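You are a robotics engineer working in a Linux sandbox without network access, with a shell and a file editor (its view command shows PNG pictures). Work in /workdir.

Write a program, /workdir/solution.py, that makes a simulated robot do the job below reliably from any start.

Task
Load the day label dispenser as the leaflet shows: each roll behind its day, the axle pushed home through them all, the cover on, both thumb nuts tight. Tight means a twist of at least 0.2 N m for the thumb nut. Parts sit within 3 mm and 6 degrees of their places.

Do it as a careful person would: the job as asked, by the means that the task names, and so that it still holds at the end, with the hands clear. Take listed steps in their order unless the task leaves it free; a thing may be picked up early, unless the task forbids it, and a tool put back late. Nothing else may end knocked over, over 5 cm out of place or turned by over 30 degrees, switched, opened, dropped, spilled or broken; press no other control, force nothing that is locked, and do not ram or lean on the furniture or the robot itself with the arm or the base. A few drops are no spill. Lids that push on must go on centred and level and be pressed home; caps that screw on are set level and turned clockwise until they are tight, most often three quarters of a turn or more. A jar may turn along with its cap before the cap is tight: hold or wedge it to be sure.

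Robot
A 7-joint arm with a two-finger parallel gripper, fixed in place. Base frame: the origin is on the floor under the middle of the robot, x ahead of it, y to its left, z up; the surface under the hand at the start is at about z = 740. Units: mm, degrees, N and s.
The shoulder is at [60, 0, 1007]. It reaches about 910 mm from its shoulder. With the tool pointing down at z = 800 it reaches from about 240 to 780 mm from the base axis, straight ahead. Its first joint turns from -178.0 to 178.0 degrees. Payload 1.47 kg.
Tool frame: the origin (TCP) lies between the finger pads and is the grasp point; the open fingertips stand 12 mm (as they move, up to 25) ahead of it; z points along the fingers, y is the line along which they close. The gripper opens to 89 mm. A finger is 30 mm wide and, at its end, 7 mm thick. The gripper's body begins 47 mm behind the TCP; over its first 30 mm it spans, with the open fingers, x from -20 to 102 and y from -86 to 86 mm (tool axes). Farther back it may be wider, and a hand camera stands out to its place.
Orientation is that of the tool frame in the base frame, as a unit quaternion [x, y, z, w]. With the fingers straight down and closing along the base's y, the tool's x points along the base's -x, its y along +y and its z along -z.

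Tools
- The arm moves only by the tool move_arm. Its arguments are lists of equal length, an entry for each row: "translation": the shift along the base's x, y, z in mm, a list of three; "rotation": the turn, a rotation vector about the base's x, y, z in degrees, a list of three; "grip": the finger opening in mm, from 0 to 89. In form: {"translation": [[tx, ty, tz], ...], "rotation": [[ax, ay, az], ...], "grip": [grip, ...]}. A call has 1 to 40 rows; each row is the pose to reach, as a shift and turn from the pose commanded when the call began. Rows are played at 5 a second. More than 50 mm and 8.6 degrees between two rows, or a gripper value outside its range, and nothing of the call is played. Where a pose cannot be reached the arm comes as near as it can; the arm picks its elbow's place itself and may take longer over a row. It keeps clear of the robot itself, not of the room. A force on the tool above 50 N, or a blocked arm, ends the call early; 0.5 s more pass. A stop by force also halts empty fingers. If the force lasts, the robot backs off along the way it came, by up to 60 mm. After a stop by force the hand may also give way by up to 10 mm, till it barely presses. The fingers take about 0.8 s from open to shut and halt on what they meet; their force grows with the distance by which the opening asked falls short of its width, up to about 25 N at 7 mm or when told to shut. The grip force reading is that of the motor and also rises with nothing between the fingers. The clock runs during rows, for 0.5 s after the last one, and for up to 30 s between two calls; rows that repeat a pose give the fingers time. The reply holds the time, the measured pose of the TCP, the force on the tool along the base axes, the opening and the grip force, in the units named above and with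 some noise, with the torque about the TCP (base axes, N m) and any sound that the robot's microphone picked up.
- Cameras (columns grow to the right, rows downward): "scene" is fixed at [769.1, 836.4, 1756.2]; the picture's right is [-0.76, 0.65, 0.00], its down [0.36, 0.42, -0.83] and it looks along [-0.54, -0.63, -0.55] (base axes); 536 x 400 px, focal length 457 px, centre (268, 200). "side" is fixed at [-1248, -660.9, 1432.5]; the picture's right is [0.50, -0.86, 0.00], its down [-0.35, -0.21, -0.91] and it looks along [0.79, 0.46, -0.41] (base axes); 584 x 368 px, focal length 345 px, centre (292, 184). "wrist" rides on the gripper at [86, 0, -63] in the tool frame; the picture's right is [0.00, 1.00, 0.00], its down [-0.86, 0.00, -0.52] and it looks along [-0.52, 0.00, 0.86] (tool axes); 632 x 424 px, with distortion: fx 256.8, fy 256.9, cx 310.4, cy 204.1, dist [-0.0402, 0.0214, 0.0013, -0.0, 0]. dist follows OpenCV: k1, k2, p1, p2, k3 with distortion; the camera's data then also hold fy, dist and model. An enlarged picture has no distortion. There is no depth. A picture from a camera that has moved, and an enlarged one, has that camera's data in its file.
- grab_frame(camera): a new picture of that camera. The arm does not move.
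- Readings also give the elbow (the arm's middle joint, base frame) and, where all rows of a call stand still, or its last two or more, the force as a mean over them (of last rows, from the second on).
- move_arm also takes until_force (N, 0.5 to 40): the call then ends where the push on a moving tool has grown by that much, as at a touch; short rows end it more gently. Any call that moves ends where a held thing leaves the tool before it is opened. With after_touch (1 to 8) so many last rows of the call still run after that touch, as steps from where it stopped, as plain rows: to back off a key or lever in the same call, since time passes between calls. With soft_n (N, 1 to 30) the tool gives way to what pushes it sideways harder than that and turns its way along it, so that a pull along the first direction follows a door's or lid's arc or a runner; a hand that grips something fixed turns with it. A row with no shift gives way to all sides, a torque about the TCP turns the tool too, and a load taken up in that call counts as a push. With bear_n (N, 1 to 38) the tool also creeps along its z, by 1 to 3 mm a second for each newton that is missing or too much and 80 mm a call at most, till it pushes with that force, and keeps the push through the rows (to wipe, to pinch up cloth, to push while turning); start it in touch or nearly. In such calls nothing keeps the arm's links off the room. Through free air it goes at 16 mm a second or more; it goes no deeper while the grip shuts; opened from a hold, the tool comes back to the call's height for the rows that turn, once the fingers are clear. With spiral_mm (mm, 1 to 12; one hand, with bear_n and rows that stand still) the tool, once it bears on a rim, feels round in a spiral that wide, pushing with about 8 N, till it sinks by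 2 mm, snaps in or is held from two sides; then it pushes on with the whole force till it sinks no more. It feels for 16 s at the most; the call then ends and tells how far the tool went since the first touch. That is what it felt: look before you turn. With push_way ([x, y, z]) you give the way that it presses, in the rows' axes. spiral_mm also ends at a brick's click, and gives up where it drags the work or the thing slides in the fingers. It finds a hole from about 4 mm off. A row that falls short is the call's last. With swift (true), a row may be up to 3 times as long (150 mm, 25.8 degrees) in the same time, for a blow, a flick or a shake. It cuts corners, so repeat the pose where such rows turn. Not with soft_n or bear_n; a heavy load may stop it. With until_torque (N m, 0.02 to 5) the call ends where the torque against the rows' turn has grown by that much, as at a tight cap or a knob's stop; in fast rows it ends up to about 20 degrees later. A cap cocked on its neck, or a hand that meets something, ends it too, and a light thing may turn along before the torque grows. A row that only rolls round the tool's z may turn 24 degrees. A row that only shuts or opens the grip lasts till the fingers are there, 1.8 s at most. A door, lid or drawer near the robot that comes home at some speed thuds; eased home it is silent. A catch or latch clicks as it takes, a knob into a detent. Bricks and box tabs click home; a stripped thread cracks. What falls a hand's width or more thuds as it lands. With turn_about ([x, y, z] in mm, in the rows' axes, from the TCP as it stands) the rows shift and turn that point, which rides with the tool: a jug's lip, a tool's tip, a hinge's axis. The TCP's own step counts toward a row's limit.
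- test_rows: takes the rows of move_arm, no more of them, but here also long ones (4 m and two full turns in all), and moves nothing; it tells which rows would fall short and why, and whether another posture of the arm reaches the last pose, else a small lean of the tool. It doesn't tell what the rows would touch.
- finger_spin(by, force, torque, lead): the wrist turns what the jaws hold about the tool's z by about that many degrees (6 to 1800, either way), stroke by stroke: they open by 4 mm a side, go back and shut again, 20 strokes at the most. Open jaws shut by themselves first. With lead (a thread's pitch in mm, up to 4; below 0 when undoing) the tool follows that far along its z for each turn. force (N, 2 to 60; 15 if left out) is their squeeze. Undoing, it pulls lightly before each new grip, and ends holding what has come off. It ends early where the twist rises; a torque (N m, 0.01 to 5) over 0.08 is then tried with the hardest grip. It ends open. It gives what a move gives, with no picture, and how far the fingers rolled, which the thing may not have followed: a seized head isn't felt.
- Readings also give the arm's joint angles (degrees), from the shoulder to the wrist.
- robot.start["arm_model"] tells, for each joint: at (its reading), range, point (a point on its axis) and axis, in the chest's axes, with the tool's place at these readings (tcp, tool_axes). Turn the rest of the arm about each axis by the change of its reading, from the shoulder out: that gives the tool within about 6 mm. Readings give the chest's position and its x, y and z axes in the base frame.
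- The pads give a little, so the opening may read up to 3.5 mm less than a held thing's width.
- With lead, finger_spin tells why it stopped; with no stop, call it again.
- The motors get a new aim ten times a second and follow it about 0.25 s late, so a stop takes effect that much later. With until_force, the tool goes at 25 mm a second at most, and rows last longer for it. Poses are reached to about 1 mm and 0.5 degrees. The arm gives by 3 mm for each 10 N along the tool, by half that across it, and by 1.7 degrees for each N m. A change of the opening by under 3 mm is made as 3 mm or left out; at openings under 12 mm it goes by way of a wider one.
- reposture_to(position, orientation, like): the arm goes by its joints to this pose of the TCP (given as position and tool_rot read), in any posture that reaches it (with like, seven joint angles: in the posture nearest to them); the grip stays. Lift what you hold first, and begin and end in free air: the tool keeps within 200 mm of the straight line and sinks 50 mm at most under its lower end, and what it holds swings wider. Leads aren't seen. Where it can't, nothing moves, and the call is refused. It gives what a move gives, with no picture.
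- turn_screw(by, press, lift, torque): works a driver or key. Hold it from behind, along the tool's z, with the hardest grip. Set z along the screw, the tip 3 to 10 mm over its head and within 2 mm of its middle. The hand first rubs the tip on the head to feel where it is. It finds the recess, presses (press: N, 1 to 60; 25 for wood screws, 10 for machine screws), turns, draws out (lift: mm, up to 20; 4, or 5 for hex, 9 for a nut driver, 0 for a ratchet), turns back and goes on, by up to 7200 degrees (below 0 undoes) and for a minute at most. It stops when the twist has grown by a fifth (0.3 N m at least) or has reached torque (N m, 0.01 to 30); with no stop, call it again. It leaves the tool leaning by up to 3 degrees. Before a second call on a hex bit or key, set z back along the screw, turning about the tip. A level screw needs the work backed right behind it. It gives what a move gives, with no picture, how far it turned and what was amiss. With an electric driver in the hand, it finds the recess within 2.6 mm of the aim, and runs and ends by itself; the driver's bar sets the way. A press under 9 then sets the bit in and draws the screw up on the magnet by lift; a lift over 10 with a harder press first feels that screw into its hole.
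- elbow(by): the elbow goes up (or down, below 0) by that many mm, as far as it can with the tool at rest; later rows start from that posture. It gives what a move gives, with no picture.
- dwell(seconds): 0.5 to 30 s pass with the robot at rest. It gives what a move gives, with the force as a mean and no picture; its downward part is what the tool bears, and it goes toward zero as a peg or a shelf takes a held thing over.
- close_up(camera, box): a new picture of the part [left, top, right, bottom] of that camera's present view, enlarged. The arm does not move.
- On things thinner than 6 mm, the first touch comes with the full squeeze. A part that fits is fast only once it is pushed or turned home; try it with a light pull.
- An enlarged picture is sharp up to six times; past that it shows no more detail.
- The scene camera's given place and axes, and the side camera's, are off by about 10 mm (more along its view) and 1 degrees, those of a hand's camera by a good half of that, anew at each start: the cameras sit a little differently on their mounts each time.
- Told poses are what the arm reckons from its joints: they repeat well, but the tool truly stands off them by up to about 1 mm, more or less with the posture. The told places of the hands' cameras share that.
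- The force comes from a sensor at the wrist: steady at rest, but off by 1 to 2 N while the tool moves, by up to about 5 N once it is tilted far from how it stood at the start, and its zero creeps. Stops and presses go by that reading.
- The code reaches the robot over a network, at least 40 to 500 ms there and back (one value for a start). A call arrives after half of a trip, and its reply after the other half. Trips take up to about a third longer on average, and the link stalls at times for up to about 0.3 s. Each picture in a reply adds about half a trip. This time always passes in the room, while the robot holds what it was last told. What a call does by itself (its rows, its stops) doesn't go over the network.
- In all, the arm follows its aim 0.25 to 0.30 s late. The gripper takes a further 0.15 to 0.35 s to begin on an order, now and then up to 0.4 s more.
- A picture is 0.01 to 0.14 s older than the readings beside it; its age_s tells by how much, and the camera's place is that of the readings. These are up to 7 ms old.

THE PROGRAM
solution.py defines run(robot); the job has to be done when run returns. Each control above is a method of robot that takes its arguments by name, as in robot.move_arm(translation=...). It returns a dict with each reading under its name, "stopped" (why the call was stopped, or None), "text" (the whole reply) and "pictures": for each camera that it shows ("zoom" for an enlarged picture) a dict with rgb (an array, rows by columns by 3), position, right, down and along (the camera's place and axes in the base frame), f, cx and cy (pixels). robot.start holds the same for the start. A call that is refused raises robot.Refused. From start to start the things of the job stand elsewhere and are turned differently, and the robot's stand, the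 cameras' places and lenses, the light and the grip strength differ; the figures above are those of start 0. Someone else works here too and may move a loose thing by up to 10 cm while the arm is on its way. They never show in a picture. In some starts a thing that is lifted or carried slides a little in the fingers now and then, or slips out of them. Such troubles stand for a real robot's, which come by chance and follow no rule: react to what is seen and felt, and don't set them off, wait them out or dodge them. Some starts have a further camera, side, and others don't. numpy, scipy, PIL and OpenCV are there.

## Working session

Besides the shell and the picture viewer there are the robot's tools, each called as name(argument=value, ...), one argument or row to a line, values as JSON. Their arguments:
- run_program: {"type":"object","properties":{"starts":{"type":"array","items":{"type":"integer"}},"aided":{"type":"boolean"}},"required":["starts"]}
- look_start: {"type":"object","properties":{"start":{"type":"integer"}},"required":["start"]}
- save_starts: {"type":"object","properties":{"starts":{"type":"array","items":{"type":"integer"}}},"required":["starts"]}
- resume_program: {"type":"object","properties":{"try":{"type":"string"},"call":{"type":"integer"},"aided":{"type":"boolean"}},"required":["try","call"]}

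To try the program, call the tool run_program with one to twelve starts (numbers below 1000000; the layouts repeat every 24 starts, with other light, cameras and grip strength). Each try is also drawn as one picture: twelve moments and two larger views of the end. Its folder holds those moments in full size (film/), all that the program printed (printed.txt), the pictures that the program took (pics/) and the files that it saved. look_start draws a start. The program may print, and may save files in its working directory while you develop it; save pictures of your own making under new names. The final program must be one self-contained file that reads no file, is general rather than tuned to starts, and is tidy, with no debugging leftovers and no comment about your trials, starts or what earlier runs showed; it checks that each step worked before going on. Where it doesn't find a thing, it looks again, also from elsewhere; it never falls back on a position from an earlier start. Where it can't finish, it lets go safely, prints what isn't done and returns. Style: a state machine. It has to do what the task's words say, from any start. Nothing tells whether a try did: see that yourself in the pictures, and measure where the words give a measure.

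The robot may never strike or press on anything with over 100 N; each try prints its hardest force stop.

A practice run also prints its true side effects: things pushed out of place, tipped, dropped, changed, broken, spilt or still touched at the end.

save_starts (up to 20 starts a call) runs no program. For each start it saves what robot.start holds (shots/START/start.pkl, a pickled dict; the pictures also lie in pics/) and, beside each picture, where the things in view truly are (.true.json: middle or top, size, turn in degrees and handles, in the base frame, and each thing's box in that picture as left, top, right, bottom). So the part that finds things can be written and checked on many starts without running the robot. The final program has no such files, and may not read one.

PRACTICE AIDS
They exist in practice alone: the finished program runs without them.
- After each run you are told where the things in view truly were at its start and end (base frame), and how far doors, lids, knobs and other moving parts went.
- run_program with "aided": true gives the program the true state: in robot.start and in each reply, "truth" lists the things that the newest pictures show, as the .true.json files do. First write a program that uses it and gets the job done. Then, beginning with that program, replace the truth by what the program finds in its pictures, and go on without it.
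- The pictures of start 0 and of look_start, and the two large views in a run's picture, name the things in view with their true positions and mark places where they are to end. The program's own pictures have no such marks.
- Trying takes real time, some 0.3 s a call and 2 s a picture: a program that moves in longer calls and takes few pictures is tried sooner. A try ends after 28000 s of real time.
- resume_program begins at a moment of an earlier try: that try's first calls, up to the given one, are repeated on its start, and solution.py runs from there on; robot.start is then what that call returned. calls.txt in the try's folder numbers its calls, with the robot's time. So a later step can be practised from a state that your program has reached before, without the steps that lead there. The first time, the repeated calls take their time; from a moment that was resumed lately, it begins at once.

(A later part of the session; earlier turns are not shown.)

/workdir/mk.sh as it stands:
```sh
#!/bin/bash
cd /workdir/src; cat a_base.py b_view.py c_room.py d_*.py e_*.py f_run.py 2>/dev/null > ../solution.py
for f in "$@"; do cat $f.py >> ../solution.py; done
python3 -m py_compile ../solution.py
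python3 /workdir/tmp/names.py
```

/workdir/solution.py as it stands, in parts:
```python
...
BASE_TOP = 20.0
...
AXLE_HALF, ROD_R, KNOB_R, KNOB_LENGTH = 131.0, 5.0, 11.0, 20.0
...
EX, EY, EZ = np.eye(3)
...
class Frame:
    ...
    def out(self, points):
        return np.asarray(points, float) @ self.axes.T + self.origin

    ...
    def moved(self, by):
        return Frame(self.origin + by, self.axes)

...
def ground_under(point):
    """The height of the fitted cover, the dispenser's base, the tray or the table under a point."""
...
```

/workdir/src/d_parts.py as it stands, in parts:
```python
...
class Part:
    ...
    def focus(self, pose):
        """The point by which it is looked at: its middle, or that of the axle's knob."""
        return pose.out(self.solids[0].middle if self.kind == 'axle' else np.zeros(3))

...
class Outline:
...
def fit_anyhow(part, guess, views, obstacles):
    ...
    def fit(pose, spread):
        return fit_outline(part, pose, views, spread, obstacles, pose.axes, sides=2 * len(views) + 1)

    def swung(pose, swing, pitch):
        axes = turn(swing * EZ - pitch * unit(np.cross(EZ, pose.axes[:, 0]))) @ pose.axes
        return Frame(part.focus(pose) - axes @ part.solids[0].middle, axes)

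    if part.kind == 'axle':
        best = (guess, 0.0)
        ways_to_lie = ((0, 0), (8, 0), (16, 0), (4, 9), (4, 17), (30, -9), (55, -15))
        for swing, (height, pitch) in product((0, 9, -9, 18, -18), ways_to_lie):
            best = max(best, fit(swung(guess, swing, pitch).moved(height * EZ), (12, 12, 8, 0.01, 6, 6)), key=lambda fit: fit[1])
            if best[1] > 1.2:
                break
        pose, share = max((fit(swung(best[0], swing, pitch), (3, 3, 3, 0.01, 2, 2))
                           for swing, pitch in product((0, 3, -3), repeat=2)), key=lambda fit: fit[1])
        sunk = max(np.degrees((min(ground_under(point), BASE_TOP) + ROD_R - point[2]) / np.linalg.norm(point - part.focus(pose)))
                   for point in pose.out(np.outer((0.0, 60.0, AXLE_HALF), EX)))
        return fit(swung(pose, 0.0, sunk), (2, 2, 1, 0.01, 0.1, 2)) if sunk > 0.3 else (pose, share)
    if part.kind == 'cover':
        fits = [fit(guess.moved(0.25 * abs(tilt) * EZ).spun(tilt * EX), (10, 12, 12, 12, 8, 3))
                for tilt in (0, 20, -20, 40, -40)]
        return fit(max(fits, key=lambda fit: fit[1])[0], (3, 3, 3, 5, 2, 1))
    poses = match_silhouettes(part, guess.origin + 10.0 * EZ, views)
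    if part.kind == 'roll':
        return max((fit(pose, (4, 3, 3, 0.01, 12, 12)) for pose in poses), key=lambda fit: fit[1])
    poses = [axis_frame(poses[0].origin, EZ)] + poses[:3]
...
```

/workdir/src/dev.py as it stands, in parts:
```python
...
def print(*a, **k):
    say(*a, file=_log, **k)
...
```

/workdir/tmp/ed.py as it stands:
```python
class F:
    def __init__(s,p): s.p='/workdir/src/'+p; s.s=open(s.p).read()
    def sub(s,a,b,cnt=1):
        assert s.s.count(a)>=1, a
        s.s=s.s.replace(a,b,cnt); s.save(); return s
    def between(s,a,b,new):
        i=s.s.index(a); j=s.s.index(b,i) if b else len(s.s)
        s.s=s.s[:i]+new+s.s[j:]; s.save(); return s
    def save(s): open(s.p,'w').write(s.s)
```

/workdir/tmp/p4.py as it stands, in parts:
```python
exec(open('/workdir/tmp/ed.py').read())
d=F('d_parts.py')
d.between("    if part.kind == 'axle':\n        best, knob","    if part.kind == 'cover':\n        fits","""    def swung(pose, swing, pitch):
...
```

```bash
cd /workdir && python3 - <<'E'
exec(open('/workdir/tmp/ed.py').read())
g=F('d_parts.py')
g.sub('''            best = max(best, fit(swung(guess, swing, pitch).moved(height * EZ), (12, 12, 8, 0.01, 6, 6)), key=lambda fit: fit[1])
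''','''            start = swung(guess, swing, pitch).moved(height * EZ)
            best = max(best, fit(start, (12, 12, 8, 0.01, 6, 6)), key=lambda fit: fit[1])
''')
g.sub('''        sunk = max(np.degrees((min(ground_under(point), BASE_TOP) + ROD_R - point[2]) / np.linalg.norm(point - part.focus(pose)))
                   for point in pose.out(np.outer((0.0, 60.0, AXLE_HALF), EX)))
''','''        rod = pose.out(np.outer((0.0, 60.0, AXLE_HALF), EX))
        depths = [min(ground_under(point), BASE_TOP) + ROD_R - point[2] for point in rod]
        sunk = np.degrees(depths / np.linalg.norm(rod - part.focus(pose), axis=1)).max()
''')
E
./mk.sh; awk 'length>124{print FNR": "length": "$0}' solution.py; grep -n "def ground_under" -A8 solution.py; python3 - <<'E'
import numpy as np
print(np.degrees([1.,2,3]/np.linalg.norm(np.eye(3),axis=1)).max())
E
```

```text
597: 125:             pixels = np.clip(q * (1 - 0.02 * np.minimum((q ** 2).sum(1), 1.5))[:, None] * self.f + self.centre, 0, self.size)
821: 125:             image = view.hued(*ROLL_HUES[self.name]) * ramp(view.sat, *((0.3, 0.55) if self.name == 'blue' else (0.1, 0.35)))
1135: 125:         darker = lane(shade, start, side * 12.0) - np.minimum(lane(shade, start, side * 3.0), lane(shade, start, side * 5.5))
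647:def ground_under(point):
648-    """The height of the fitted cover, the dispenser's base, the tray or the table under a point."""
649-    u, v, z = point
650-    if z > COVER_Z and abs(u) < COVER_HALF[0] and abs(v) < COVER_HALF[1]:
651-        return COVER_Z + COVER_HALF[2]
652-    if abs(u) < WALL_IN and -36 < v < 56:
653-        return BASE_TOP
654-    return TRAY_TOP if -400 < u < -179 and -86 < v < 65 else 0.0
655-
171.88733853924697
```

run_program(
  starts=[136,137,138,139,140,141,142,143,144,145,146,147],
)

```text
start 136: the program ran to its end; ended at 964 s after 384 calls; force stops 0; side effects: none; picture: runs/073_start136/film.png
truly, at the start (base frame, mm): blue label roll middle [161.0, -646.0, 770.0], turned -45.0 degrees; yellow label roll middle [281.0, -647.0, 770.0], turned -45.0 degrees; red label roll middle [121.0, -685.0, 770.0], turned -45.0 degrees; brown label roll middle [240.0, -567.0, 770.0], turned -45.0 degrees; green label roll middle [202.0, -726.0, 770.0], turned -45.0 degrees; orange label roll middle [200.0, -606.0, 770.0], turned -45.0 degrees; black label roll middle [242.0, -687.0, 770.0], turned -45.0 degrees; axle rod middle [260.0, -389.0, 748.0], turned 83.0 degrees; clear cover middle [510.0, -486.0, 755.0], turned -134.0 degrees; thumb nut middle [185.0, -529.0, 748.0], turned -169.0 degrees
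truly, at the end (base frame, mm): blue label roll middle [475.0, -378.0, 786.0], turned -45.0 degrees; yellow label roll middle [453.0, -400.0, 786.0], turned -45.0 degrees; red label roll middle [430.0, -423.0, 786.0], turned -45.0 degrees; brown label roll middle [408.0, -445.0, 786.0], turned -45.0 degrees; green label roll middle [387.0, -467.0, 786.0], turned -45.0 degrees; orange label roll middle [364.0, -489.0, 786.0], turned -45.0 degrees; black label roll middle [343.0, -510.0, 786.0], turned -45.0 degrees; axle rod middle [401.0, -455.0, 785.0], turned -135.0 degrees; clear cover middle [410.0, -446.0, 821.0], turned -135.0 degrees; thumb nut middle [493.0, -363.0, 832.0], turned -169.0 degrees; thumb nut middle [327.0, -528.0, 832.0], turned -115.0 degrees; day label leaflet middle [599.0, -653.0, 873.0], turned -142.0 degrees
The MON nut holds a twist of 0.30 N m.
The SUN nut holds a twist of 0.40 N m.
The dispenser is loaded.

start 137: the program ran to its end; ended at 1088 s after 445 calls; force stops 0; side effects: none; picture: runs/073_start137/film.png
truly, at the start (base frame, mm): blue label roll middle [161.0, -646.0, 770.0], turned -45.0 degrees; yellow label roll middle [281.0, -647.0, 770.0], turned -45.0 degrees; red label roll middle [121.0, -685.0, 770.0], turned -45.0 degrees; brown label roll middle [240.0, -567.0, 770.0], turned -45.0 degrees; green label roll middle [202.0, -726.0, 770.0], turned -45.0 degrees; orange label roll middle [200.0, -606.0, 770.0], turned -45.0 degrees; black label roll middle [241.0, -687.0, 770.0], turned -45.0 degrees; axle rod middle [245.0, -310.0, 748.0], turned -107.0 degrees; clear cover middle [477.0, -514.0, 755.0], turned -134.0 degrees; thumb nut middle [130.0, -509.0, 748.0], turned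 -137.0 degrees; thumb nut middle [23.0, -499.0, 748.0], turned 73.0 degrees; bearing ring middle [629.0, -148.0, 745.0], turned -135.0 degrees; spacer sleeve middle [700.0, -219.0, 752.0], turned -135.0 degrees
truly, at the end (base frame, mm): blue label roll middle [474.0, -379.0, 786.0], turned -45.0 degrees; yellow label roll middle [453.0, -401.0, 786.0], turned -45.0 degrees; red label roll middle [430.0, -423.0, 786.0], turned -45.0 degrees; brown label roll middle [409.0, -445.0, 786.0], turned -45.0 degrees; green label roll middle [389.0, -469.0, 786.0], turned 135.0 degrees; orange label roll middle [365.0, -489.0, 786.0], turned -45.0 degrees; black label roll middle [345.0, -512.0, 786.0], turned 135.0 degrees; axle rod middle [401.0, -455.0, 785.0], turned -135.0 degrees; clear cover middle [410.0, -444.0, 821.0], turned -135.0 degrees; thumb nut middle [327.0, -528.0, 832.0], turned -149.0 degrees; thumb nut middle [493.0, -363.0, 832.0], turned 95.0 degrees; day label leaflet middle [584.0, -699.0, 873.0], turned -137.0 degrees
The MON nut holds a twist of 0.30 N m.
Setback: the fingers did not close on the SUN nut.
The SUN nut holds a twist of 0.29 N m.
The dispenser is loaded.

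start 138: the program ran to its end; ended at 1296 s after 548 calls; force stops 0; side effects: none; picture: runs/073_start138/film.png
truly, at the start (base frame, mm): blue label roll middle [570.0, -343.0, 770.0], turned 0.0 degrees; yellow label roll middle [656.0, -259.0, 770.0], turned 0.0 degrees; red label roll middle [570.0, -399.0, 770.0], turned 0.0 degrees; brown label roll middle [570.0, -231.0, 770.0], turned 0.0 degrees; green label roll middle [656.0, -371.0, 770.0], turned 0.0 degrees; orange label roll middle [570.0, -287.0, 770.0], turned 0.0 degrees; black label roll middle [656.0, -315.0, 770.0], turned 0.0 degrees; axle rod middle [430.0, 75.0, 748.0], turned 81.0 degrees; clear cover middle [707.0, -25.0, 755.0], turned -90.0 degrees; thumb nut middle [445.0, -255.0, 748.0], turned -79.0 degrees; thumb nut middle [490.0, -316.0, 748.0], turned -80.0 degrees
truly, at the end (base frame, mm): blue label roll middle [603.0, 68.0, 786.0], turned 0.0 degrees; yellow label roll middle [606.0, 37.0, 785.0], turned 180.0 degrees; red label roll middle [603.0, 6.0, 786.0], turned 0.0 degrees; brown label roll middle [603.0, -25.0, 786.0], turned 0.0 degrees; green label roll middle [603.0, -56.0, 786.0], turned 0.0 degrees; orange label roll middle [603.0, -88.0, 786.0], turned 0.0 degrees; black label roll middle [603.0, -118.0, 786.0], turned 0.0 degrees; axle rod middle [605.0, -38.0, 785.0], turned -90.0 degrees; clear cover middle [604.0, -25.0, 821.0], turned -90.0 degrees; thumb nut middle [605.0, 92.0, 832.0], turned -67.0 degrees; thumb nut middle [605.0, -142.0, 832.0], turned -93.0 degrees; day label leaflet middle [882.0, -170.0, 873.0], turned -90.0 degrees
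Setback: the yellow roll has left the fingers.
Setback: the axle has left the fingers.
Setback: the arm was stopped on its way: stopped in row 9: the held thing left the tool; the commanded pose is now the measured one.
Setback: the MON nut needs a better grip.
Setback: the MON nut needs a better grip.
The MON nut holds a twist of 0.31 N m.
The SUN nut holds a twist of 0.35 N m.
The dispenser is loaded.

start 139: the program ran to its end; ended at 2715 s after 1210 calls; force stops 0; side effects: none; picture: runs/073_start139/film.png
truly, at the start (base frame, mm): blue label roll middle [457.0, 79.0, 770.0], turned -90.0 degrees; yellow label roll middle [541.0, -7.0, 770.0], turned -90.0 degrees; red label roll middle [401.0, 79.0, 770.0], turned -90.0 degrees; brown label roll middle [569.0, 79.0, 770.0], turned -90.0 degrees; green label roll middle [429.0, -7.0, 770.0], turned -90.0 degrees; orange label roll middle [513.0, 79.0, 770.0], turned -90.0 degrees; black label roll middle [485.0, -7.0, 770.0], turned -90.0 degrees; axle rod middle [710.0, 225.0, 748.0], turned -159.0 degrees; clear cover middle [775.0, -41.0, 755.0], turned -178.0 degrees; thumb nut middle [545.0, 208.0, 748.0], turned -157.0 degrees; thumb nut middle [456.0, 210.0, 748.0], turned -76.0 degrees
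truly, at the end (base frame, mm): blue label roll middle [869.0, 43.0, 786.0], turned 90.0 degrees; yellow label roll middle [837.0, 46.0, 786.0], turned -90.0 degrees; red label roll middle [807.0, 43.0, 786.0], turned 90.0 degrees; brown label roll middle [776.0, 46.0, 786.0], turned -90.0 degrees; green label roll middle [745.0, 46.0, 786.0], turned -90.0 degrees; orange label roll middle [714.0, 46.0, 786.0], turned -90.0 degrees; black label roll middle [684.0, 46.0, 786.0], turned -90.0 degrees; axle rod middle [762.0, 46.0, 785.0], turned 180.0 degrees; clear cover middle [776.0, 45.0, 821.0], turned -180.0 degrees; thumb nut middle [658.0, 45.0, 832.0], turned 152.0 degrees; thumb nut middle [892.0, 45.0, 832.0], turned 150.0 degrees; day label leaflet middle [663.0, -234.0, 873.0], turned -177.0 degrees
Setback: the MON nut does not come tight.
Setback: the MON nut does not come tight.
Setback: the MON nut does not come tight.
The MON nut holds a twist of 0.33 N m.
The SUN nut holds a twist of 0.33 N m.
The dispenser is loaded.

start 140: the program ran to its end; ended at 1189 s after 502 calls; force stops 0; side effects: none; picture: runs/073_start140/film.png
truly, at the start (base frame, mm): blue label roll middle [457.0, 30.0, 770.0], turned -90.0 degrees; yellow label roll middle [541.0, -56.0, 770.0], turned -90.0 degrees; red label roll middle [401.0, 30.0, 770.0], turned -90.0 degrees; brown label roll middle [569.0, 30.0, 770.0], turned -90.0 degrees; green label roll middle [429.0, -56.0, 770.0], turned -90.0 degrees; orange label roll middle [513.0, 30.0, 770.0], turned -90.0 degrees; black label roll middle [485.0, -56.0, 770.0], turned -90.0 degrees; axle rod middle [805.0, 207.0, 750.0], turned -117.0 degrees; clear cover middle [741.0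, -99.0, 755.0], turned 174.0 degrees; thumb nut middle [541.0, 147.0, 748.0], turned -178.0 degrees; thumb nut middle [540.0, 94.0, 748.0], turned 175.0 degrees; day label leaflet middle [671.0, -265.0, 873.0], turned 178.0 degrees
truly, at the end (base frame, mm): blue label roll middle [868.0, -3.0, 786.0], turned -90.0 degrees; yellow label roll middle [837.0, -3.0, 786.0], turned -90.0 degrees; red label roll middle [806.0, -3.0, 786.0], turned -90.0 degrees; brown label roll middle [775.0, -3.0, 786.0], turned -90.0 degrees; green label roll middle [744.0, -3.0, 786.0], turned -90.0 degrees; orange label roll middle [713.0, -3.0, 786.0], turned -90.0 degrees; black label roll middle [682.0, -3.0, 786.0], turned -90.0 degrees; axle rod middle [762.0, -5.0, 785.0], turned -180.0 degrees; clear cover middle [776.0, -5.0, 821.0], turned 180.0 degrees; thumb nut middle [892.0, -5.0, 832.0], turned 135.0 degrees; thumb nut middle [658.0, -5.0, 832.0], turned 131.0 degrees; day label leaflet middle [671.0, -265.0, 873.0], turned 178.0 degrees
Setback: the fingers did not close on the MON nut.
The MON nut holds a twist of 0.35 N m.
The SUN nut holds a twist of 0.36 N m.
The dispenser is loaded.

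start 141: the program ran to its end; ended at 956 s after 383 calls; force stops 0; side effects: none; picture: runs/073_start141/film.png
truly, at the start (base frame, mm): blue label roll middle [161.0, -646.0, 770.0], turned -45.0 degrees; yellow label roll middle [281.0, -647.0, 770.0], turned -45.0 degrees; red label roll middle [121.0, -685.0, 770.0], turned -45.0 degrees; brown label roll middle [240.0, -567.0, 770.0], turned -45.0 degrees; green label roll middle [202.0, -726.0, 770.0], turned -45.0 degrees; orange label roll middle [200.0, -606.0, 770.0], turned -45.0 degrees; black label roll middle [241.0, -687.0, 770.0], turned -45.0 degrees; axle rod middle [358.0, -354.0, 748.0], turned -157.0 degrees; clear cover middle [471.0, -507.0, 755.0], turned -137.0 degrees; thumb nut middle [136.0, -407.0, 748.0], turned -131.0 degrees; thumb nut middle [143.0, -481.0, 748.0], turned -128.0 degrees
truly, at the end (base frame, mm): blue label roll middle [475.0, -379.0, 786.0], turned -45.0 degrees; yellow label roll middle [453.0, -401.0, 786.0], turned -45.0 degrees; red label roll middle [431.0, -423.0, 786.0], turned -45.0 degrees; brown label roll middle [409.0, -444.0, 786.0], turned -45.0 degrees; green label roll middle [389.0, -469.0, 786.0], turned 135.0 degrees; orange label roll middle [365.0, -489.0, 786.0], turned -45.0 degrees; black label roll middle [343.0, -510.0, 786.0], turned -45.0 degrees; axle rod middle [401.0, -454.0, 785.0], turned -135.0 degrees; clear cover middle [410.0, -445.0, 821.0], turned -135.0 degrees; thumb nut middle [327.0, -528.0, 832.0], turned -146.0 degrees; thumb nut middle [493.0, -363.0, 832.0], turned -119.0 degrees; day label leaflet middle [578.0, -653.0, 873.0], turned -129.0 degrees
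The MON nut holds a twist of 0.30 N m.
The SUN nut holds a twist of 0.30 N m.
The dispenser is loaded.

start 142: the program ran to its end; ended at 992 s after 406 calls; force stops 0; side effects: none; picture: runs/073_start142/film.png
truly, at the start (base frame, mm): blue label roll middle [161.0, -646.0, 770.0], turned -45.0 degrees; yellow label roll middle [281.0, -647.0, 770.0], turned -45.0 degrees; red label roll middle [121.0, -685.0, 770.0], turned -45.0 degrees; brown label roll middle [240.0, -567.0, 770.0], turned -45.0 degrees; green label roll middle [202.0, -726.0, 770.0], turned -45.0 degrees; orange label roll middle [200.0, -606.0, 770.0], turned -45.0 degrees; black label roll middle [242.0, -687.0, 770.0], turned -45.0 degrees; axle rod middle [216.0, -342.0, 748.0], turned -88.0 degrees; clear cover middle [482.0, -518.0, 755.0], turned -135.0 degrees; thumb nut middle [156.0, -512.0, 748.0], turned -137.0 degrees; thumb nut middle [115.0, -562.0, 748.0], turned -162.0 degrees
truly, at the end (base frame, mm): blue label roll middle [475.0, -378.0, 786.0], turned -45.0 degrees; yellow label roll middle [452.0, -401.0, 786.0], turned -45.0 degrees; red label roll middle [430.0, -423.0, 786.0], turned -45.0 degrees; brown label roll middle [409.0, -445.0, 786.0], turned -45.0 degrees; green label roll middle [387.0, -466.0, 786.0], turned -45.0 degrees; orange label roll middle [365.0, -489.0, 786.0], turned -45.0 degrees; black label roll middle [343.0, -510.0, 786.0], turned -45.0 degrees; axle rod middle [401.0, -455.0, 785.0], turned -135.0 degrees; clear cover middle [410.0, -445.0, 821.0], turned -135.0 degrees; thumb nut middle [493.0, -363.0, 832.0], turned -130.0 degrees; thumb nut middle [327.0, -528.0, 832.0], turned -175.0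 degrees; day label leaflet middle [538.0, -695.0, 873.0], turned -128.0 degrees
Setback: the hand was stopped: stopped in row 6: the held thing left the tool; the commanded pose is now the measured one.
The MON nut holds a twist of 0.34 N m.
The SUN nut holds a twist of 0.34 N m.
The dispenser is loaded.

start 143: the program ran to its end; ended at 1136 s after 431 calls; force stops 0; side effects: none; picture: runs/073_start143/film.png
truly, at the start (base frame, mm): blue label roll middle [570.0, -343.0, 770.0], turned 0.0 degrees; yellow label roll middle [656.0, -259.0, 770.0], turned 0.0 degrees; red label roll middle [570.0, -399.0, 770.0], turned 0.0 degrees; brown label roll middle [570.0, -231.0, 770.0], turned 0.0 degrees; green label roll middle [656.0, -371.0, 770.0], turned 0.0 degrees; orange label roll middle [570.0, -287.0, 770.0], turned 0.0 degrees; black label roll middle [656.0, -315.0, 770.0], turned 0.0 degrees; axle rod middle [354.0, -36.0, 748.0], turned 82.0 degrees; clear cover middle [710.0, -29.0, 755.0], turned -92.0 degrees; thumb nut middle [404.0, -223.0, 748.0], turned -99.0 degrees; thumb nut middle [469.0, -306.0, 748.0], turned -64.0 degrees
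truly, at the end (base frame, mm): blue label roll middle [603.0, 68.0, 786.0], turned 0.0 degrees; yellow label roll middle [603.0, 37.0, 786.0], turned 0.0 degrees; red label roll middle [603.0, 5.0, 786.0], turned 0.0 degrees; brown label roll middle [603.0, -25.0, 786.0], turned 0.0 degrees; green label roll middle [603.0, -56.0, 786.0], turned 0.0 degrees; orange label roll middle [604.0, -87.0, 786.0], turned 0.0 degrees; black label roll middle [604.0, -117.0, 786.0], turned 0.0 degrees; axle rod middle [605.0, -38.0, 785.0], turned -90.0 degrees; clear cover middle [605.0, -25.0, 821.0], turned -90.0 degrees; thumb nut middle [605.0, 92.0, 832.0], turned -86.0 degrees; thumb nut middle [605.0, -142.0, 832.0], turned -69.0 degrees; day label leaflet middle [859.0, -99.0, 873.0], turned -89.0 degrees
The MON nut holds a twist of 0.29 N m.
Setback: the fingers did not close on the SUN nut.
The SUN nut holds a twist of 0.31 N m.
The dispenser is loaded.

start 144: the program ran to its end; ended at 978 s after 384 calls; force stops 0; side effects: none; picture: runs/073_start144/film.png
truly, at the start (base frame, mm): blue label roll middle [161.0, -646.0, 770.0], turned -45.0 degrees; yellow label roll middle [281.0, -647.0, 770.0], turned -45.0 degrees; red label roll middle [121.0, -685.0, 770.0], turned -45.0 degrees; brown label roll middle [240.0, -567.0, 770.0], turned -45.0 degrees; green label roll middle [202.0, -726.0, 770.0], turned -45.0 degrees; orange label roll middle [200.0, -606.0, 770.0], turned -45.0 degrees; black label roll middle [241.0, -687.0, 770.0], turned -45.0 degrees; axle rod middle [248.0, -314.0, 748.0], turned -136.0 degrees; clear cover middle [482.0, -518.0, 755.0], turned -135.0 degrees; thumb nut middle [139.0, -453.0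, 748.0], turned -171.0 degrees; thumb nut middle [109.0, -600.0, 748.0], turned 40.0 degrees; bearing ring middle [629.0, -148.0, 745.0], turned -135.0 degrees; spacer sleeve middle [700.0, -219.0, 752.0], turned -135.0 degrees
truly, at the end (base frame, mm): blue label roll middle [476.0, -379.0, 786.0], turned -45.0 degrees; yellow label roll middle [453.0, -400.0, 786.0], turned -45.0 degrees; red label roll middle [431.0, -422.0, 786.0], turned -45.0 degrees; brown label roll middle [409.0, -445.0, 786.0], turned -45.0 degrees; green label roll middle [388.0, -467.0, 786.0], turned -45.0 degrees; orange label roll middle [365.0, -489.0, 786.0], turned -45.0 degrees; black label roll middle [346.0, -512.0, 786.0], turned 135.0 degrees; axle rod middle [401.0, -455.0, 785.0], turned -135.0 degrees; clear cover middle [410.0, -446.0, 821.0], turned -135.0 degrees; thumb nut middle [327.0, -528.0, 832.0], turned 175.0 degrees; thumb nut middle [493.0, -363.0, 832.0], turned 56.0 degrees; day label leaflet middle [443.0, -782.0, 873.0], turned -134.0 degrees
The MON nut holds a twist of 0.26 N m.
The SUN nut holds a twist of 0.37 N m.
The dispenser is loaded.

start 145: the program ran to its end; ended at 1084 s after 491 calls; force stops 0; side effects: none; picture: runs/073_start145/film.png
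truly, at the start (base frame, mm): blue label roll middle [570.0, -343.0, 770.0], turned 0.0 degrees; yellow label roll middle [656.0, -259.0, 770.0], turned 0.0 degrees; red label roll middle [570.0, -399.0, 770.0], turned 0.0 degrees; brown label roll middle [570.0, -231.0, 770.0], turned 0.0 degrees; green label roll middle [656.0, -371.0, 770.0], turned 0.0 degrees; orange label roll middle [570.0, -287.0, 770.0], turned 0.0 degrees; black label roll middle [656.0, -315.0, 770.0], turned 0.0 degrees; axle rod middle [421.0, -94.0, 748.0], turned 22.0 degrees; clear cover middle [691.0, 57.0, 755.0], turned -79.0 degrees; thumb nut middle [473.0, -265.0, 748.0], turned -72.0 degrees; thumb nut middle [380.0, -232.0, 748.0], turned -95.0 degrees
truly, at the end (base frame, mm): blue label roll middle [606.0, 68.0, 786.0], turned 0.0 degrees; yellow label roll middle [607.0, 38.0, 786.0], turned 0.0 degrees; red label roll middle [604.0, 7.0, 786.0], turned 0.0 degrees; brown label roll middle [603.0, -25.0, 786.0], turned 0.0 degrees; green label roll middle [603.0, -56.0, 786.0], turned 0.0 degrees; orange label roll middle [603.0, -87.0, 786.0], turned 0.0 degrees; black label roll middle [603.0, -117.0, 786.0], turned 0.0 degrees; axle rod middle [606.0, -38.0, 785.0], turned -90.0 degrees; clear cover middle [605.0, -25.0, 821.0], turned -90.0 degrees; thumb nut middle [605.0, 92.0, 832.0], turned -59.0 degrees; thumb nut middle [605.0, -142.0, 832.0], turned -107.0 degrees; day label leaflet middle [895.0, -69.0, 873.0], turned -94.0 degrees
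Setback: the hand was stopped: stopped in row 4: the held thing left the tool; the commanded pose is now the measured one.
The MON nut holds a twist of 0.33 N m.
The SUN nut holds a twist of 0.37 N m.
The dispenser is loaded.

start 146: the program ran to its end; ended at 1182 s after 510 calls; force stops 0; side effects: none; picture: runs/073_start146/film.png
truly, at the start (base frame, mm): blue label roll middle [161.0, -646.0, 770.0], turned -45.0 degrees; yellow label roll middle [281.0, -647.0, 770.0], turned -45.0 degrees; red label roll middle [121.0, -685.0, 770.0], turned -45.0 degrees; brown label roll middle [240.0, -567.0, 770.0], turned -45.0 degrees; green label roll middle [202.0, -726.0, 770.0], turned -45.0 degrees; orange label roll middle [200.0, -606.0, 770.0], turned -45.0 degrees; black label roll middle [242.0, -687.0, 770.0], turned -45.0 degrees; axle rod middle [284.0, -297.0, 748.0], turned -42.0 degrees; clear cover middle [505.0, -515.0, 755.0], turned -137.0 degrees; thumb nut middle [174.0, -458.0, 748.0], turned -103.0 degrees; thumb nut middle [77.0, -444.0, 748.0], turned -147.0 degrees; bearing ring middle [629.0, -148.0, 745.0], turned -135.0 degrees; spacer sleeve middle [700.0, -219.0, 752.0], turned -135.0 degrees; spindle nut middle [771.0, -290.0, 749.0], turned -135.0 degrees
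truly, at the end (base frame, mm): blue label roll middle [474.0, -379.0, 786.0], turned -45.0 degrees; yellow label roll middle [453.0, -401.0, 786.0], turned -45.0 degrees; red label roll middle [433.0, -424.0, 785.0], turned 135.0 degrees; brown label roll middle [409.0, -444.0, 786.0], turned -45.0 degrees; green label roll middle [390.0, -468.0, 786.0], turned 135.0 degrees; orange label roll middle [366.0, -489.0, 786.0], turned -45.0 degrees; black label roll middle [344.0, -509.0, 786.0], turned -45.0 degrees; axle rod middle [401.0, -455.0, 785.0], turned -135.0 degrees; clear cover middle [410.0, -444.0, 821.0], turned -135.0 degrees; thumb nut middle [327.0, -528.0, 832.0], turned -125.0 degrees; thumb nut middle [493.0, -363.0, 832.0], turned -128.0 degrees; day label leaflet middle [484.0, -761.0, 873.0], turned -137.0 degrees
Setback: the hand was stopped: stopped in row 6: the held thing left the tool; the commanded pose is now the measured one.
Setback: the arm was stopped on its way: stopped in row 4: the held thing left the tool; the commanded pose is now the measured one.
Setback: the orange roll needs a better grip.
The MON nut holds a twist of 0.34 N m.
The SUN nut holds a twist of 0.35 N m.
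The dispenser is loaded.

start 147: the program ran to its end; ended at 1215 s after 504 calls; force stops 0; side effects: none; picture: runs/073_start147/film.png
truly, at the start (base frame, mm): blue label roll middle [161.0, -646.0, 770.0], turned -45.0 degrees; yellow label roll middle [281.0, -647.0, 770.0], turned -45.0 degrees; red label roll middle [121.0, -685.0, 770.0], turned -45.0 degrees; brown label roll middle [240.0, -567.0, 770.0], turned -45.0 degrees; green label roll middle [202.0, -726.0, 770.0], turned -45.0 degrees; orange label roll middle [200.0, -606.0, 770.0], turned -45.0 degrees; black label roll middle [242.0, -687.0, 770.0], turned -45.0 degrees; axle rod middle [226.0, -376.0, 748.0], turned -135.0 degrees; clear cover middle [523.0, -451.0, 755.0], turned -136.0 degrees; thumb nut middle [225.0, -493.0, 748.0], turned -160.0 degrees; thumb nut middle [152.0, -535.0, 748.0], turned -132.0 degrees
truly, at the end (base frame, mm): blue label roll middle [475.0, -378.0, 786.0], turned -45.0 degrees; yellow label roll middle [453.0, -400.0, 786.0], turned -45.0 degrees; red label roll middle [431.0, -422.0, 786.0], turned -45.0 degrees; brown label roll middle [409.0, -444.0, 786.0], turned -45.0 degrees; green label roll middle [388.0, -466.0, 786.0], turned -45.0 degrees; orange label roll middle [365.0, -488.0, 786.0], turned -45.0 degrees; black label roll middle [343.0, -510.0, 786.0], turned -45.0 degrees; axle rod middle [401.0, -454.0, 785.0], turned -135.0 degrees; clear cover middle [410.0, -445.0, 821.0], turned -135.0 degrees; thumb nut middle [493.0, -363.0, 832.0], turned -161.0 degrees; thumb nut middle [327.0, -528.0, 832.0], turned -148.0 degrees; day label leaflet middle [560.0, -675.0, 873.0], turned -135.0 degrees
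Setback: the green roll did not go down into its place.
Setback: the axle has left the fingers.
The MON nut holds a twist of 0.35 N m.
The SUN nut holds a twist of 0.27 N m.
The dispenser is loaded.
```

```bash
cd /workdir && ls runs/073_start139 | head; ls runs/073_start139/pics | wc -l; ls runs/073_start139/pics | grep -v json | tail -40 | tr '\n' ' '; echo; grep -v move_arm runs/073_start139/calls.txt | tail -60 | tr '\n' ';'; cat tmp/sheet2.py
```

```text
calls.txt
film
film.png
pics
printed.txt
solution.py
198
144_zoom.png 152_zoom.png 160_zoom.png 162_zoom.png 169_zoom.png 178_zoom.png 180_zoom.png 187_zoom.png 195_zoom.png 198_zoom.png 200_zoom.png 203_zoom.png 205_zoom.png 208_zoom.png 210_zoom.png 212_zoom.png 214_zoom.png 230_zoom.png 243_zoom.png 246_zoom.png 254_zoom.png 262_zoom.png 264_zoom.png 271_zoom.png 517_zoom.png 519_zoom.png 521_zoom.png 524_zoom.png 525_zoom.png 526_zoom.png 528_zoom.png 529_zoom.png 765_zoom.png 768_zoom.png 771_zoom.png 774_zoom.png 775_zoom.png 776_zoom.png 778_zoom.png 779_zoom.png 
123 240.2 s close_up;130 257.8 s close_up;132 261.2 s close_up;138 274.3 s close_up;146 293.2 s close_up;148 296.7 s close_up;154 310.3 s close_up;161 328.9 s close_up;164 332.6 s close_up;166 334.5 s close_up;168 336.4 s close_up;170 338.2 s close_up;173 341.1 s close_up;175 343.0 s close_up;177 344.9 s close_up;179 349.6 s close_up;193 384.7 s close_up;205 413.5 s close_up;208 421.3 s close_up;215 435.4 s close_up;222 448.8 s close_up;224 455.0 s close_up;230 470.8 s close_up;460 992.1 s elbow;462 995.5 s close_up;464 998.9 s close_up;466 1002.3 s close_up;467 1003.2 s elbow;469 1008.5 s close_up;470 1008.8 s close_up;471 1009.0 s close_up;473 1012.6 s close_up;474 1012.9 s close_up;699 1541.5 s elbow;702 1546.2 s close_up;705 1550.6 s close_up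;708 1555.0 s close_up;709 1556.0 s elbow;711 1561.2 s close_up;712 1561.4 s close_up;713 1561.6 s close_up;715 1565.1 s close_up;716 1565.4 s close_up;942 2087.7 s elbow;944 2090.9 s close_up;946 2094.3 s close_up;948 2097.7 s close_up;949 2098.7 s elbow;951 2103.5 s close_up;952 2103.7 s close_up;953 2103.8 s close_up;956 2108.3 s close_up;957 2108.5 s close_up;1114 2453.1 s close_up;1116 2457.5 s close_up;1122 2470.2 s close_up;1201 2694.8 s close_up;1204 2697.8 s close_up;1207 2704.3 s close_up;1209 2709.5 s close_up;import sys,glob,cv2,numpy as np,os
d=sys.argv[1]; ims=[]
for n in sys.argv[2:]:
    f='/workdir/runs/%s/pics/%03d_zoom.png'%(d,int(n))
    im=cv2.resize(cv2.imread(f),(316,212),interpolation=cv2.INTER_AREA); cv2.putText(im,n,(4,18),0,0.6,(0,0,255),2); ims.append(im)
while len(ims)%4: ims.append(0*ims[0])
cv2.imwrite('/workdir/tmp/a.png',np.vstack([np.hstack(ims[i:i+4]) for i in range(0,len(ims),4)]))
```

View /workdir/runs/073_start139/film.png

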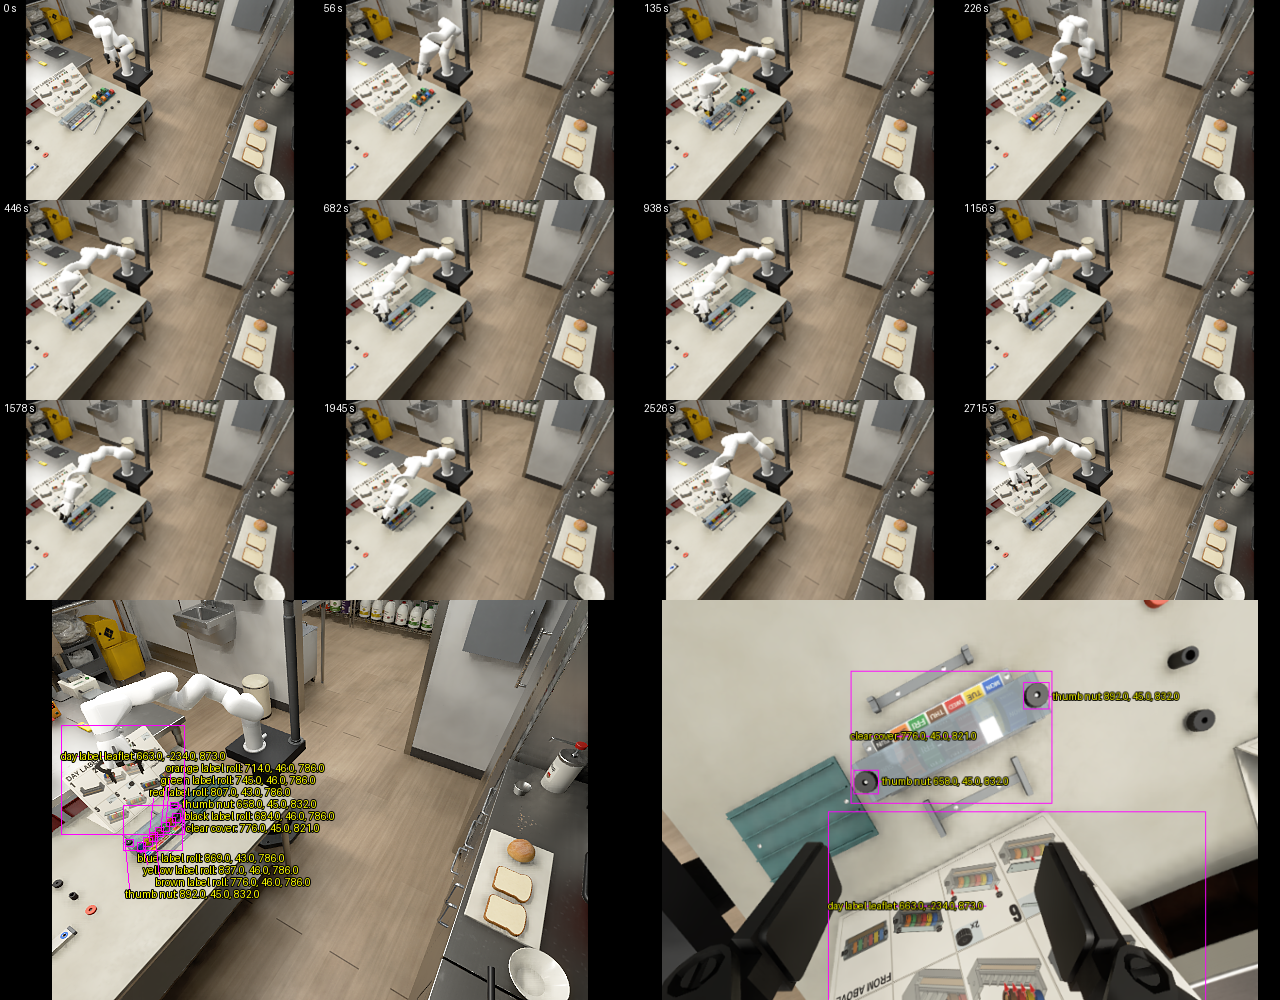

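```bash
cd /workdir && ls runs/073_start139/pics | grep -v json | sort -n | tail -40 | tr '\n' ' '; python3 tmp/sheet2.py 073_start139 262 264 271 517 519 521 528 765 768 771 778 $(ls runs/073_start139/pics | grep -v json | sort -n | tail -16 | sed 's/_.*//' | head -13)
```

```text
212_zoom.png 214_zoom.png 230_zoom.png 243_zoom.png 246_zoom.png 254_zoom.png 262_zoom.png 264_zoom.png 271_zoom.png 517_zoom.png 519_zoom.png 521_zoom.png 524_zoom.png 525_zoom.png 526_zoom.png 528_zoom.png 529_zoom.png 765_zoom.png 768_zoom.png 771_zoom.png 774_zoom.png 775_zoom.png 776_zoom.png 778_zoom.png 779_zoom.png 1013_zoom.png 1015_zoom.png 1017_zoom.png 1020_zoom.png 1021_zoom.png 1022_zoom.png 1025_zoom.png 1026_zoom.png 1186_zoom.png 1188_zoom.png 1194_zoom.png 1275_zoom.png 1278_zoom.png 1281_zoom.png 1283_zoom.png 
```

View /workdir/tmp/a.png

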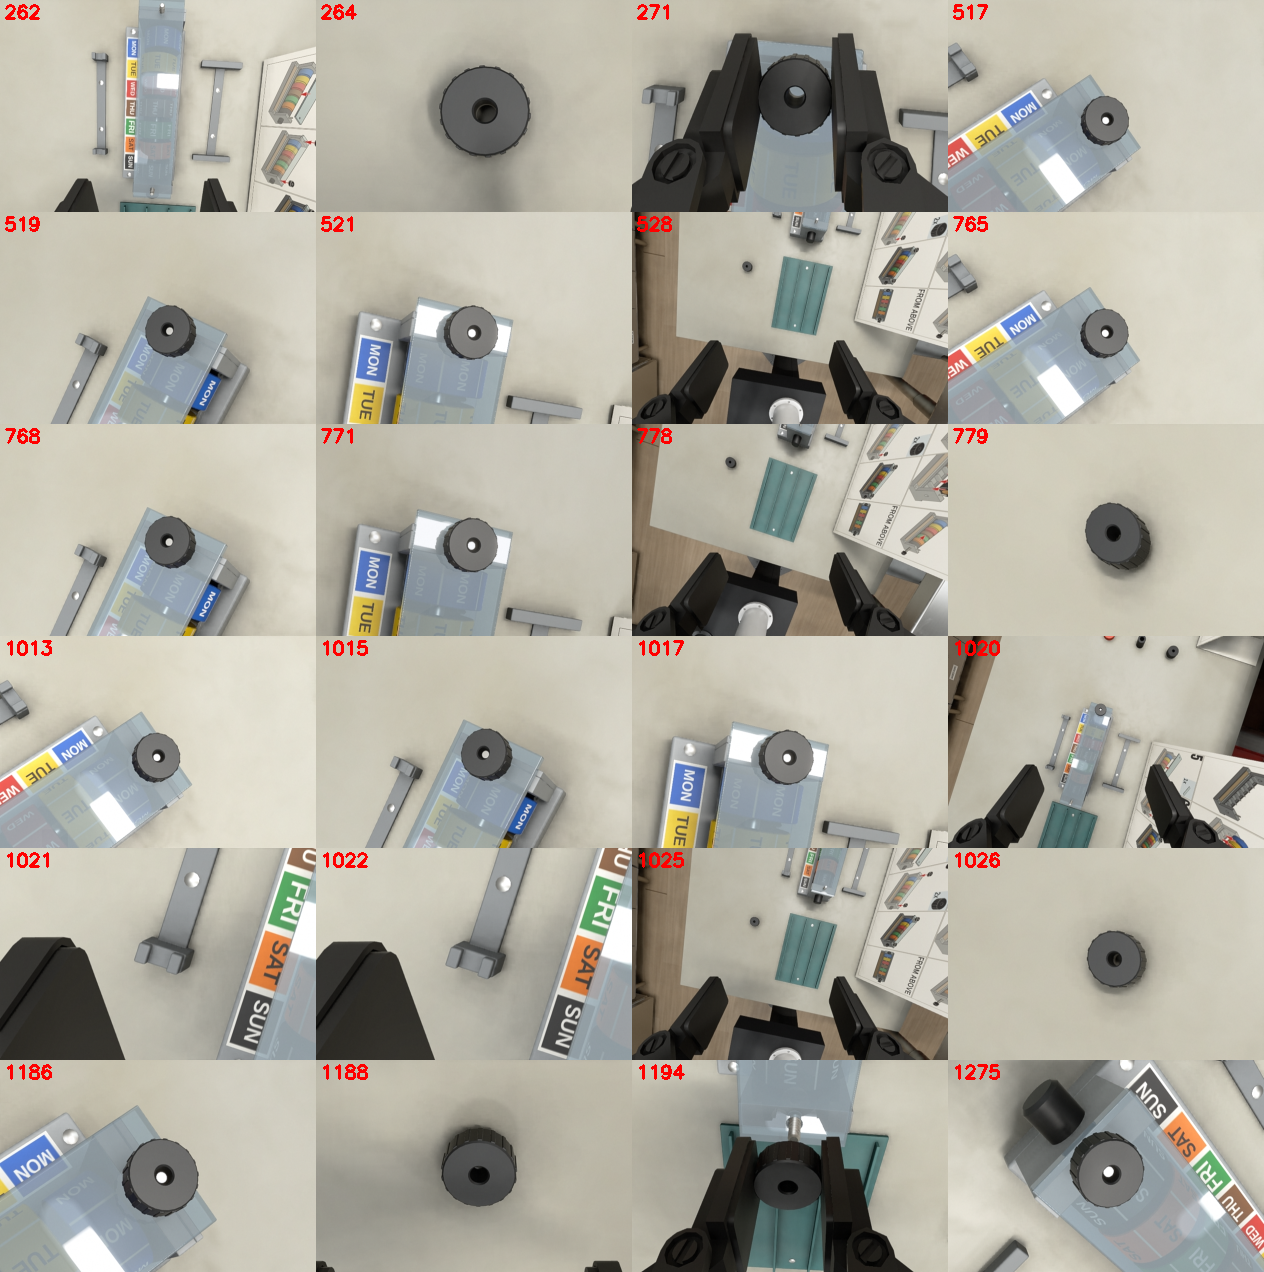

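```bash
cd /workdir && cat tmp/off.py; cat src/rb.py; cat src/x12.py src/x13.py; sed -n 228,300p runs/073_start139/calls.txt | awk '{printf "%s:%s ", $1, $2}'; echo; sed -n 955,1116p runs/073_start139/calls.txt | awk '{printf "%s:%.1f ", $1, $2-p; p=$2}'
```

```text
"""offline: a Job for the pictures of an unaided try"""
import os, sys, glob, pickle
os.chdir('/workdir/tmp')
src = ''.join(open('/workdir/src/' + f).read() for f in ('a_base.py','b_view.py','c_room.py','d_parts.py','d_spot.py','e_grips.py','e_job.py'))
exec(src)
import json
from PIL import Image
np.set_printoptions(precision=2, suppress=True, linewidth=160)
START = pickle.load(open(glob.glob('/workdir/shots/*/start.pkl')[0], 'rb'))
class R0: start = START; Refused = RuntimeError
def pic(run, n):
    f = n if isinstance(n, str) else '/workdir/runs/%s/pics/%03d_zoom.png' % (run, n)
    d = json.load(open(f[:-4] + '.json')); d['rgb'] = np.array(Image.open(f).convert('RGB')); return d
def sv(J, run, n, opening=OPEN):
    p = pic(run, n); told = View(p, WORLD, OPEN, WORLD).told
    return View(p, told.carry(J.eye.in_tool.inverse()), opening, J.eye.mount, J.eye.within, J.eye.tint)
def job(run, done=0):
    J = Job(R0); cache = '/workdir/tmp/cal_%s.pk' % run
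    if os.path.exists(cache):
        mount, frame = [Frame(*f[1:]) for f in pickle.load(open(cache, 'rb'))]
    else:
        fs = sorted(glob.glob('/workdir/runs/%s/pics/*_zoom.png' % run))
        for i, f in enumerate(fs[1:8]):
            v = sv(J, run, f)
            score, guess = find_strip(v, np.append(v.camera.origin[:2], TABLE_NOMINAL), 600.0, np.arange(0.0, 360.0, 5.0), 4.0)
            if score > 0.45: break
        score, fr = find_strip(sv(J, run, fs[i + 2]), guess.origin, 170.0, guess.heading + np.arange(-6, 7), 1.5)
        views, guesses = [], []
        for f in fs[i + 3:i + 11]:
            v = sv(J, run, f)
            score, guess = find_strip(v, fr.out([0, LABEL_V, 0]), 125.0, fr.heading + np.arange(-3, 3.1, 0.5), 1.0)
            if score > 0.2 and np.linalg.norm(guess.origin - fr.origin) < 60.0: views.append(v); guesses.append(guess)
        mount, frame, share, shift = calibrate(views, guesses)
        pickle.dump([('F', f.origin, f.axes) for f in (mount, frame)], open(cache, 'wb'))
    J.eye.mount, J.eye.within, J.frame = mount, frame, frame
    for p in J.parts[:done]: p.done, p.pose = True, p.seat
    J.part = J.parts[min(done, 10)]
    return J
def tilt(pose): return np.degrees(np.arccos(np.clip(pose.axes[2, 0], -1, 1)))

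import json
def saved(run, f):
    from PIL import Image
    d = json.load(open(f[:-4] + '.json')); d['rgb'] = np.array(Image.open(f).convert('RGB')); return d
def saved_view(J, run, n, opening=OPEN, within=WORLD):
    f = n if isinstance(n, str) else '/workdir/runs/%s/pics/%03d_zoom.png' % (run, n)
    pic = saved(run, f); told = View(pic, WORLD, OPEN, WORLD).told
    v = View(pic, told.carry(J.eye.in_tool.inverse()), opening, J.eye.mount, within, J.eye.tint)
    return v
def rebuild(robot, run, done):
    """a Job for a moment of an unaided try, calibrated from that try's pictures"""
    robot.start.setdefault('arm_model', pickle.load(open('/workdir/tmp/model0.pk', 'rb')))
    robot = Spy(robot)
    r = robot.grab_frame(camera='wrist'); robot.start['pictures'] = r['pictures']
    J = Job(robot); JOB[0] = J
    fs = sorted(glob.glob('/workdir/runs/%s/pics/*_zoom.png' % run))
    cache = '/workdir/tmp/cal_%s.pk' % run
    try:
        mount, frame = unflat(pickle.load(open(cache, 'rb')))
    except Exception:
        for i, f in enumerate(fs[1:8]):
            v = saved_view(J, run, f)
            score, guess = find_strip(v, np.append(v.camera.origin[:2], TABLE_NOMINAL), 600.0, np.arange(0.0, 360.0, 5.0), 4.0)
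            if score > 0.45: break
        score, fr = find_strip(saved_view(J, run, fs[i + 2]), guess.origin, 170.0, guess.heading + np.arange(-6, 7), 1.5)
        views, guesses = [], []
        for f in fs[i + 3:i + 11]:
            v = saved_view(J, run, f)
            score, guess = find_strip(v, fr.out([0, LABEL_V, 0]), 125.0, fr.heading + np.arange(-3, 3.1, 0.5), 1.0)
            if score > 0.2 and np.linalg.norm(guess.origin - fr.origin) < 60.0: views.append(v); guesses.append(guess)
        mount, frame, share, shift = calibrate(views, guesses); say('calibrated', len(views), share, shift, frame.origin, frame.heading)
        try: pickle.dump(flat([mount, frame]), open(cache, 'wb'))
        except Exception: pass
    J.eye.mount, J.eye.within, J.frame = mount, frame, frame
    for p in J.parts[:done]: p.done, p.pose = True, p.seat
    J.part = J.parts[done]; J.inspected = True
    return J
def make(robot):
    t = robot.start['t']
    def when(run, call): return [float(l.split()[1]) for l in open('/workdir/runs/%s/calls.txt' % run) if l.split()[0] == str(call)][0]
    run, call, done, lost = min(RUNS, key=lambda r: abs(when(*r[:2]) - t)); say(run, call, t)
    J = rebuild(robot, run, done); J.hand.grip = J.hand.width
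    J.part.lost_at = lost; Job.inspect = lambda J: (setattr(J, 'inspected', True), 'choose')[1]
    return J, 'recover'
MAXT = 18
RUNS = [('062_start124', 228, 9, None), ('062_start125', 268, 9, None), ('062_start126', 247, 9, None), ('062_start129', 155, 9, None), ('062_start132', 198, 9, None), ('061_start116', 213, 9, None)]
228:465.0 229:470.8 230:470.8 231:471.9 232:473.7 233:475.3 234:477.2 235:478.6 236:482.3 237:484.3 238:485.1 239:485.9 240:487.0 241:488.0 242:489.6 243:490.5 244:491.5 245:492.4 246:493.3 247:494.2 248:495.3 249:496.3 250:498.3 251:500.7 252:502.9 253:505.7 254:507.8 255:510.2 256:512.4 257:515.4 258:517.2 259:519.6 260:521.9 261:525.5 262:527.5 263:529.8 264:531.6 265:534.5 266:536.5 267:538.9 268:541.4 269:544.2 270:546.0 271:548.6 272:550.4 273:553.2 274:555.0 275:557.4 276:559.2 277:562.0 278:563.8 279:566.2 280:568.6 281:571.5 282:573.5 283:575.9 284:577.7 285:580.5 286:582.5 287:584.9 288:587.2 289:590.0 290:591.8 291:594.2 292:595.8 293:598.6 294:600.5 295:602.9 296:604.7 297:607.5 298:609.5 299:612.1 300:614.3 
955:2108.2 956:0.1 957:0.2 958:5.0 959:2.0 960:0.9 961:1.0 962:0.9 963:1.0 964:0.9 965:1.6 966:1.6 967:1.0 968:1.0 969:0.8 970:1.5 971:1.0 972:2.0 973:2.8 974:2.4 975:3.0 976:2.0 977:3.2 978:2.2 979:2.8 980:2.0 981:2.8 982:2.3 983:2.8 984:1.8 985:2.8 986:1.8 987:2.8 988:2.0 989:2.9 990:1.7 991:2.9 992:2.0 993:3.2 994:1.9 995:2.8 996:1.8 997:3.2 998:1.8 999:2.8 1000:2.0 1001:2.8 1002:1.8 1003:2.9 1004:1.7 1005:3.0 1006:2.0 1007:2.8 1008:1.8 1009:3.4 1010:2.1 1011:2.8 1012:1.8 1013:3.2 1014:1.8 1015:3.0 1016:2.0 1017:3.2 1018:1.8 1019:2.8 1020:1.8 1021:2.9 1022:1.8 1023:2.8 1024:2.2 1025:2.8 1026:1.8 1027:2.8 1028:2.0 1029:2.6 1030:1.8 1031:2.8 1032:2.0 1033:2.8 1034:1.8 1035:2.8 1036:2.0 1037:4.1 1038:1.8 1039:2.8 1040:2.0 1041:3.6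 1042:1.8 1043:2.8 1044:1.8 1045:2.4 1046:2.0 1047:2.8 1048:2.0 1049:2.8 1050:1.8 1051:2.8 1052:1.8 1053:2.8 1054:1.8 1055:2.8 1056:2.0 1057:2.9 1058:1.8 1059:2.8 1060:1.8 1061:2.8 1062:1.8 1063:2.8 1064:2.0 1065:2.8 1066:2.0 1067:2.9 1068:2.0 1069:2.4 1070:2.2 1071:2.8 1072:2.0 1073:3.1 1074:1.8 1075:2.8 1076:1.8 1077:2.5 1078:1.8 1079:2.9 1080:1.8 1081:2.4 1082:1.8 1083:2.8 1084:2.0 1085:2.8 1086:1.8 1087:2.9 1088:2.1 1089:2.9 1090:2.2 1091:2.6 1092:1.8 1093:1.2 1094:1.2 1095:1.2 1096:1.2 1097:1.3 1098:1.2 1099:1.2 1100:1.8 1101:2.8 1102:2.0 1103:1.3 1104:1.2 1105:1.2 1106:1.2 1107:1.2 1108:1.4 1109:1.2 1110:1.8 1111:2.8 1112:3.8 1113:2.5 1114:0.1 1115:4.3 1116:0.1 
```

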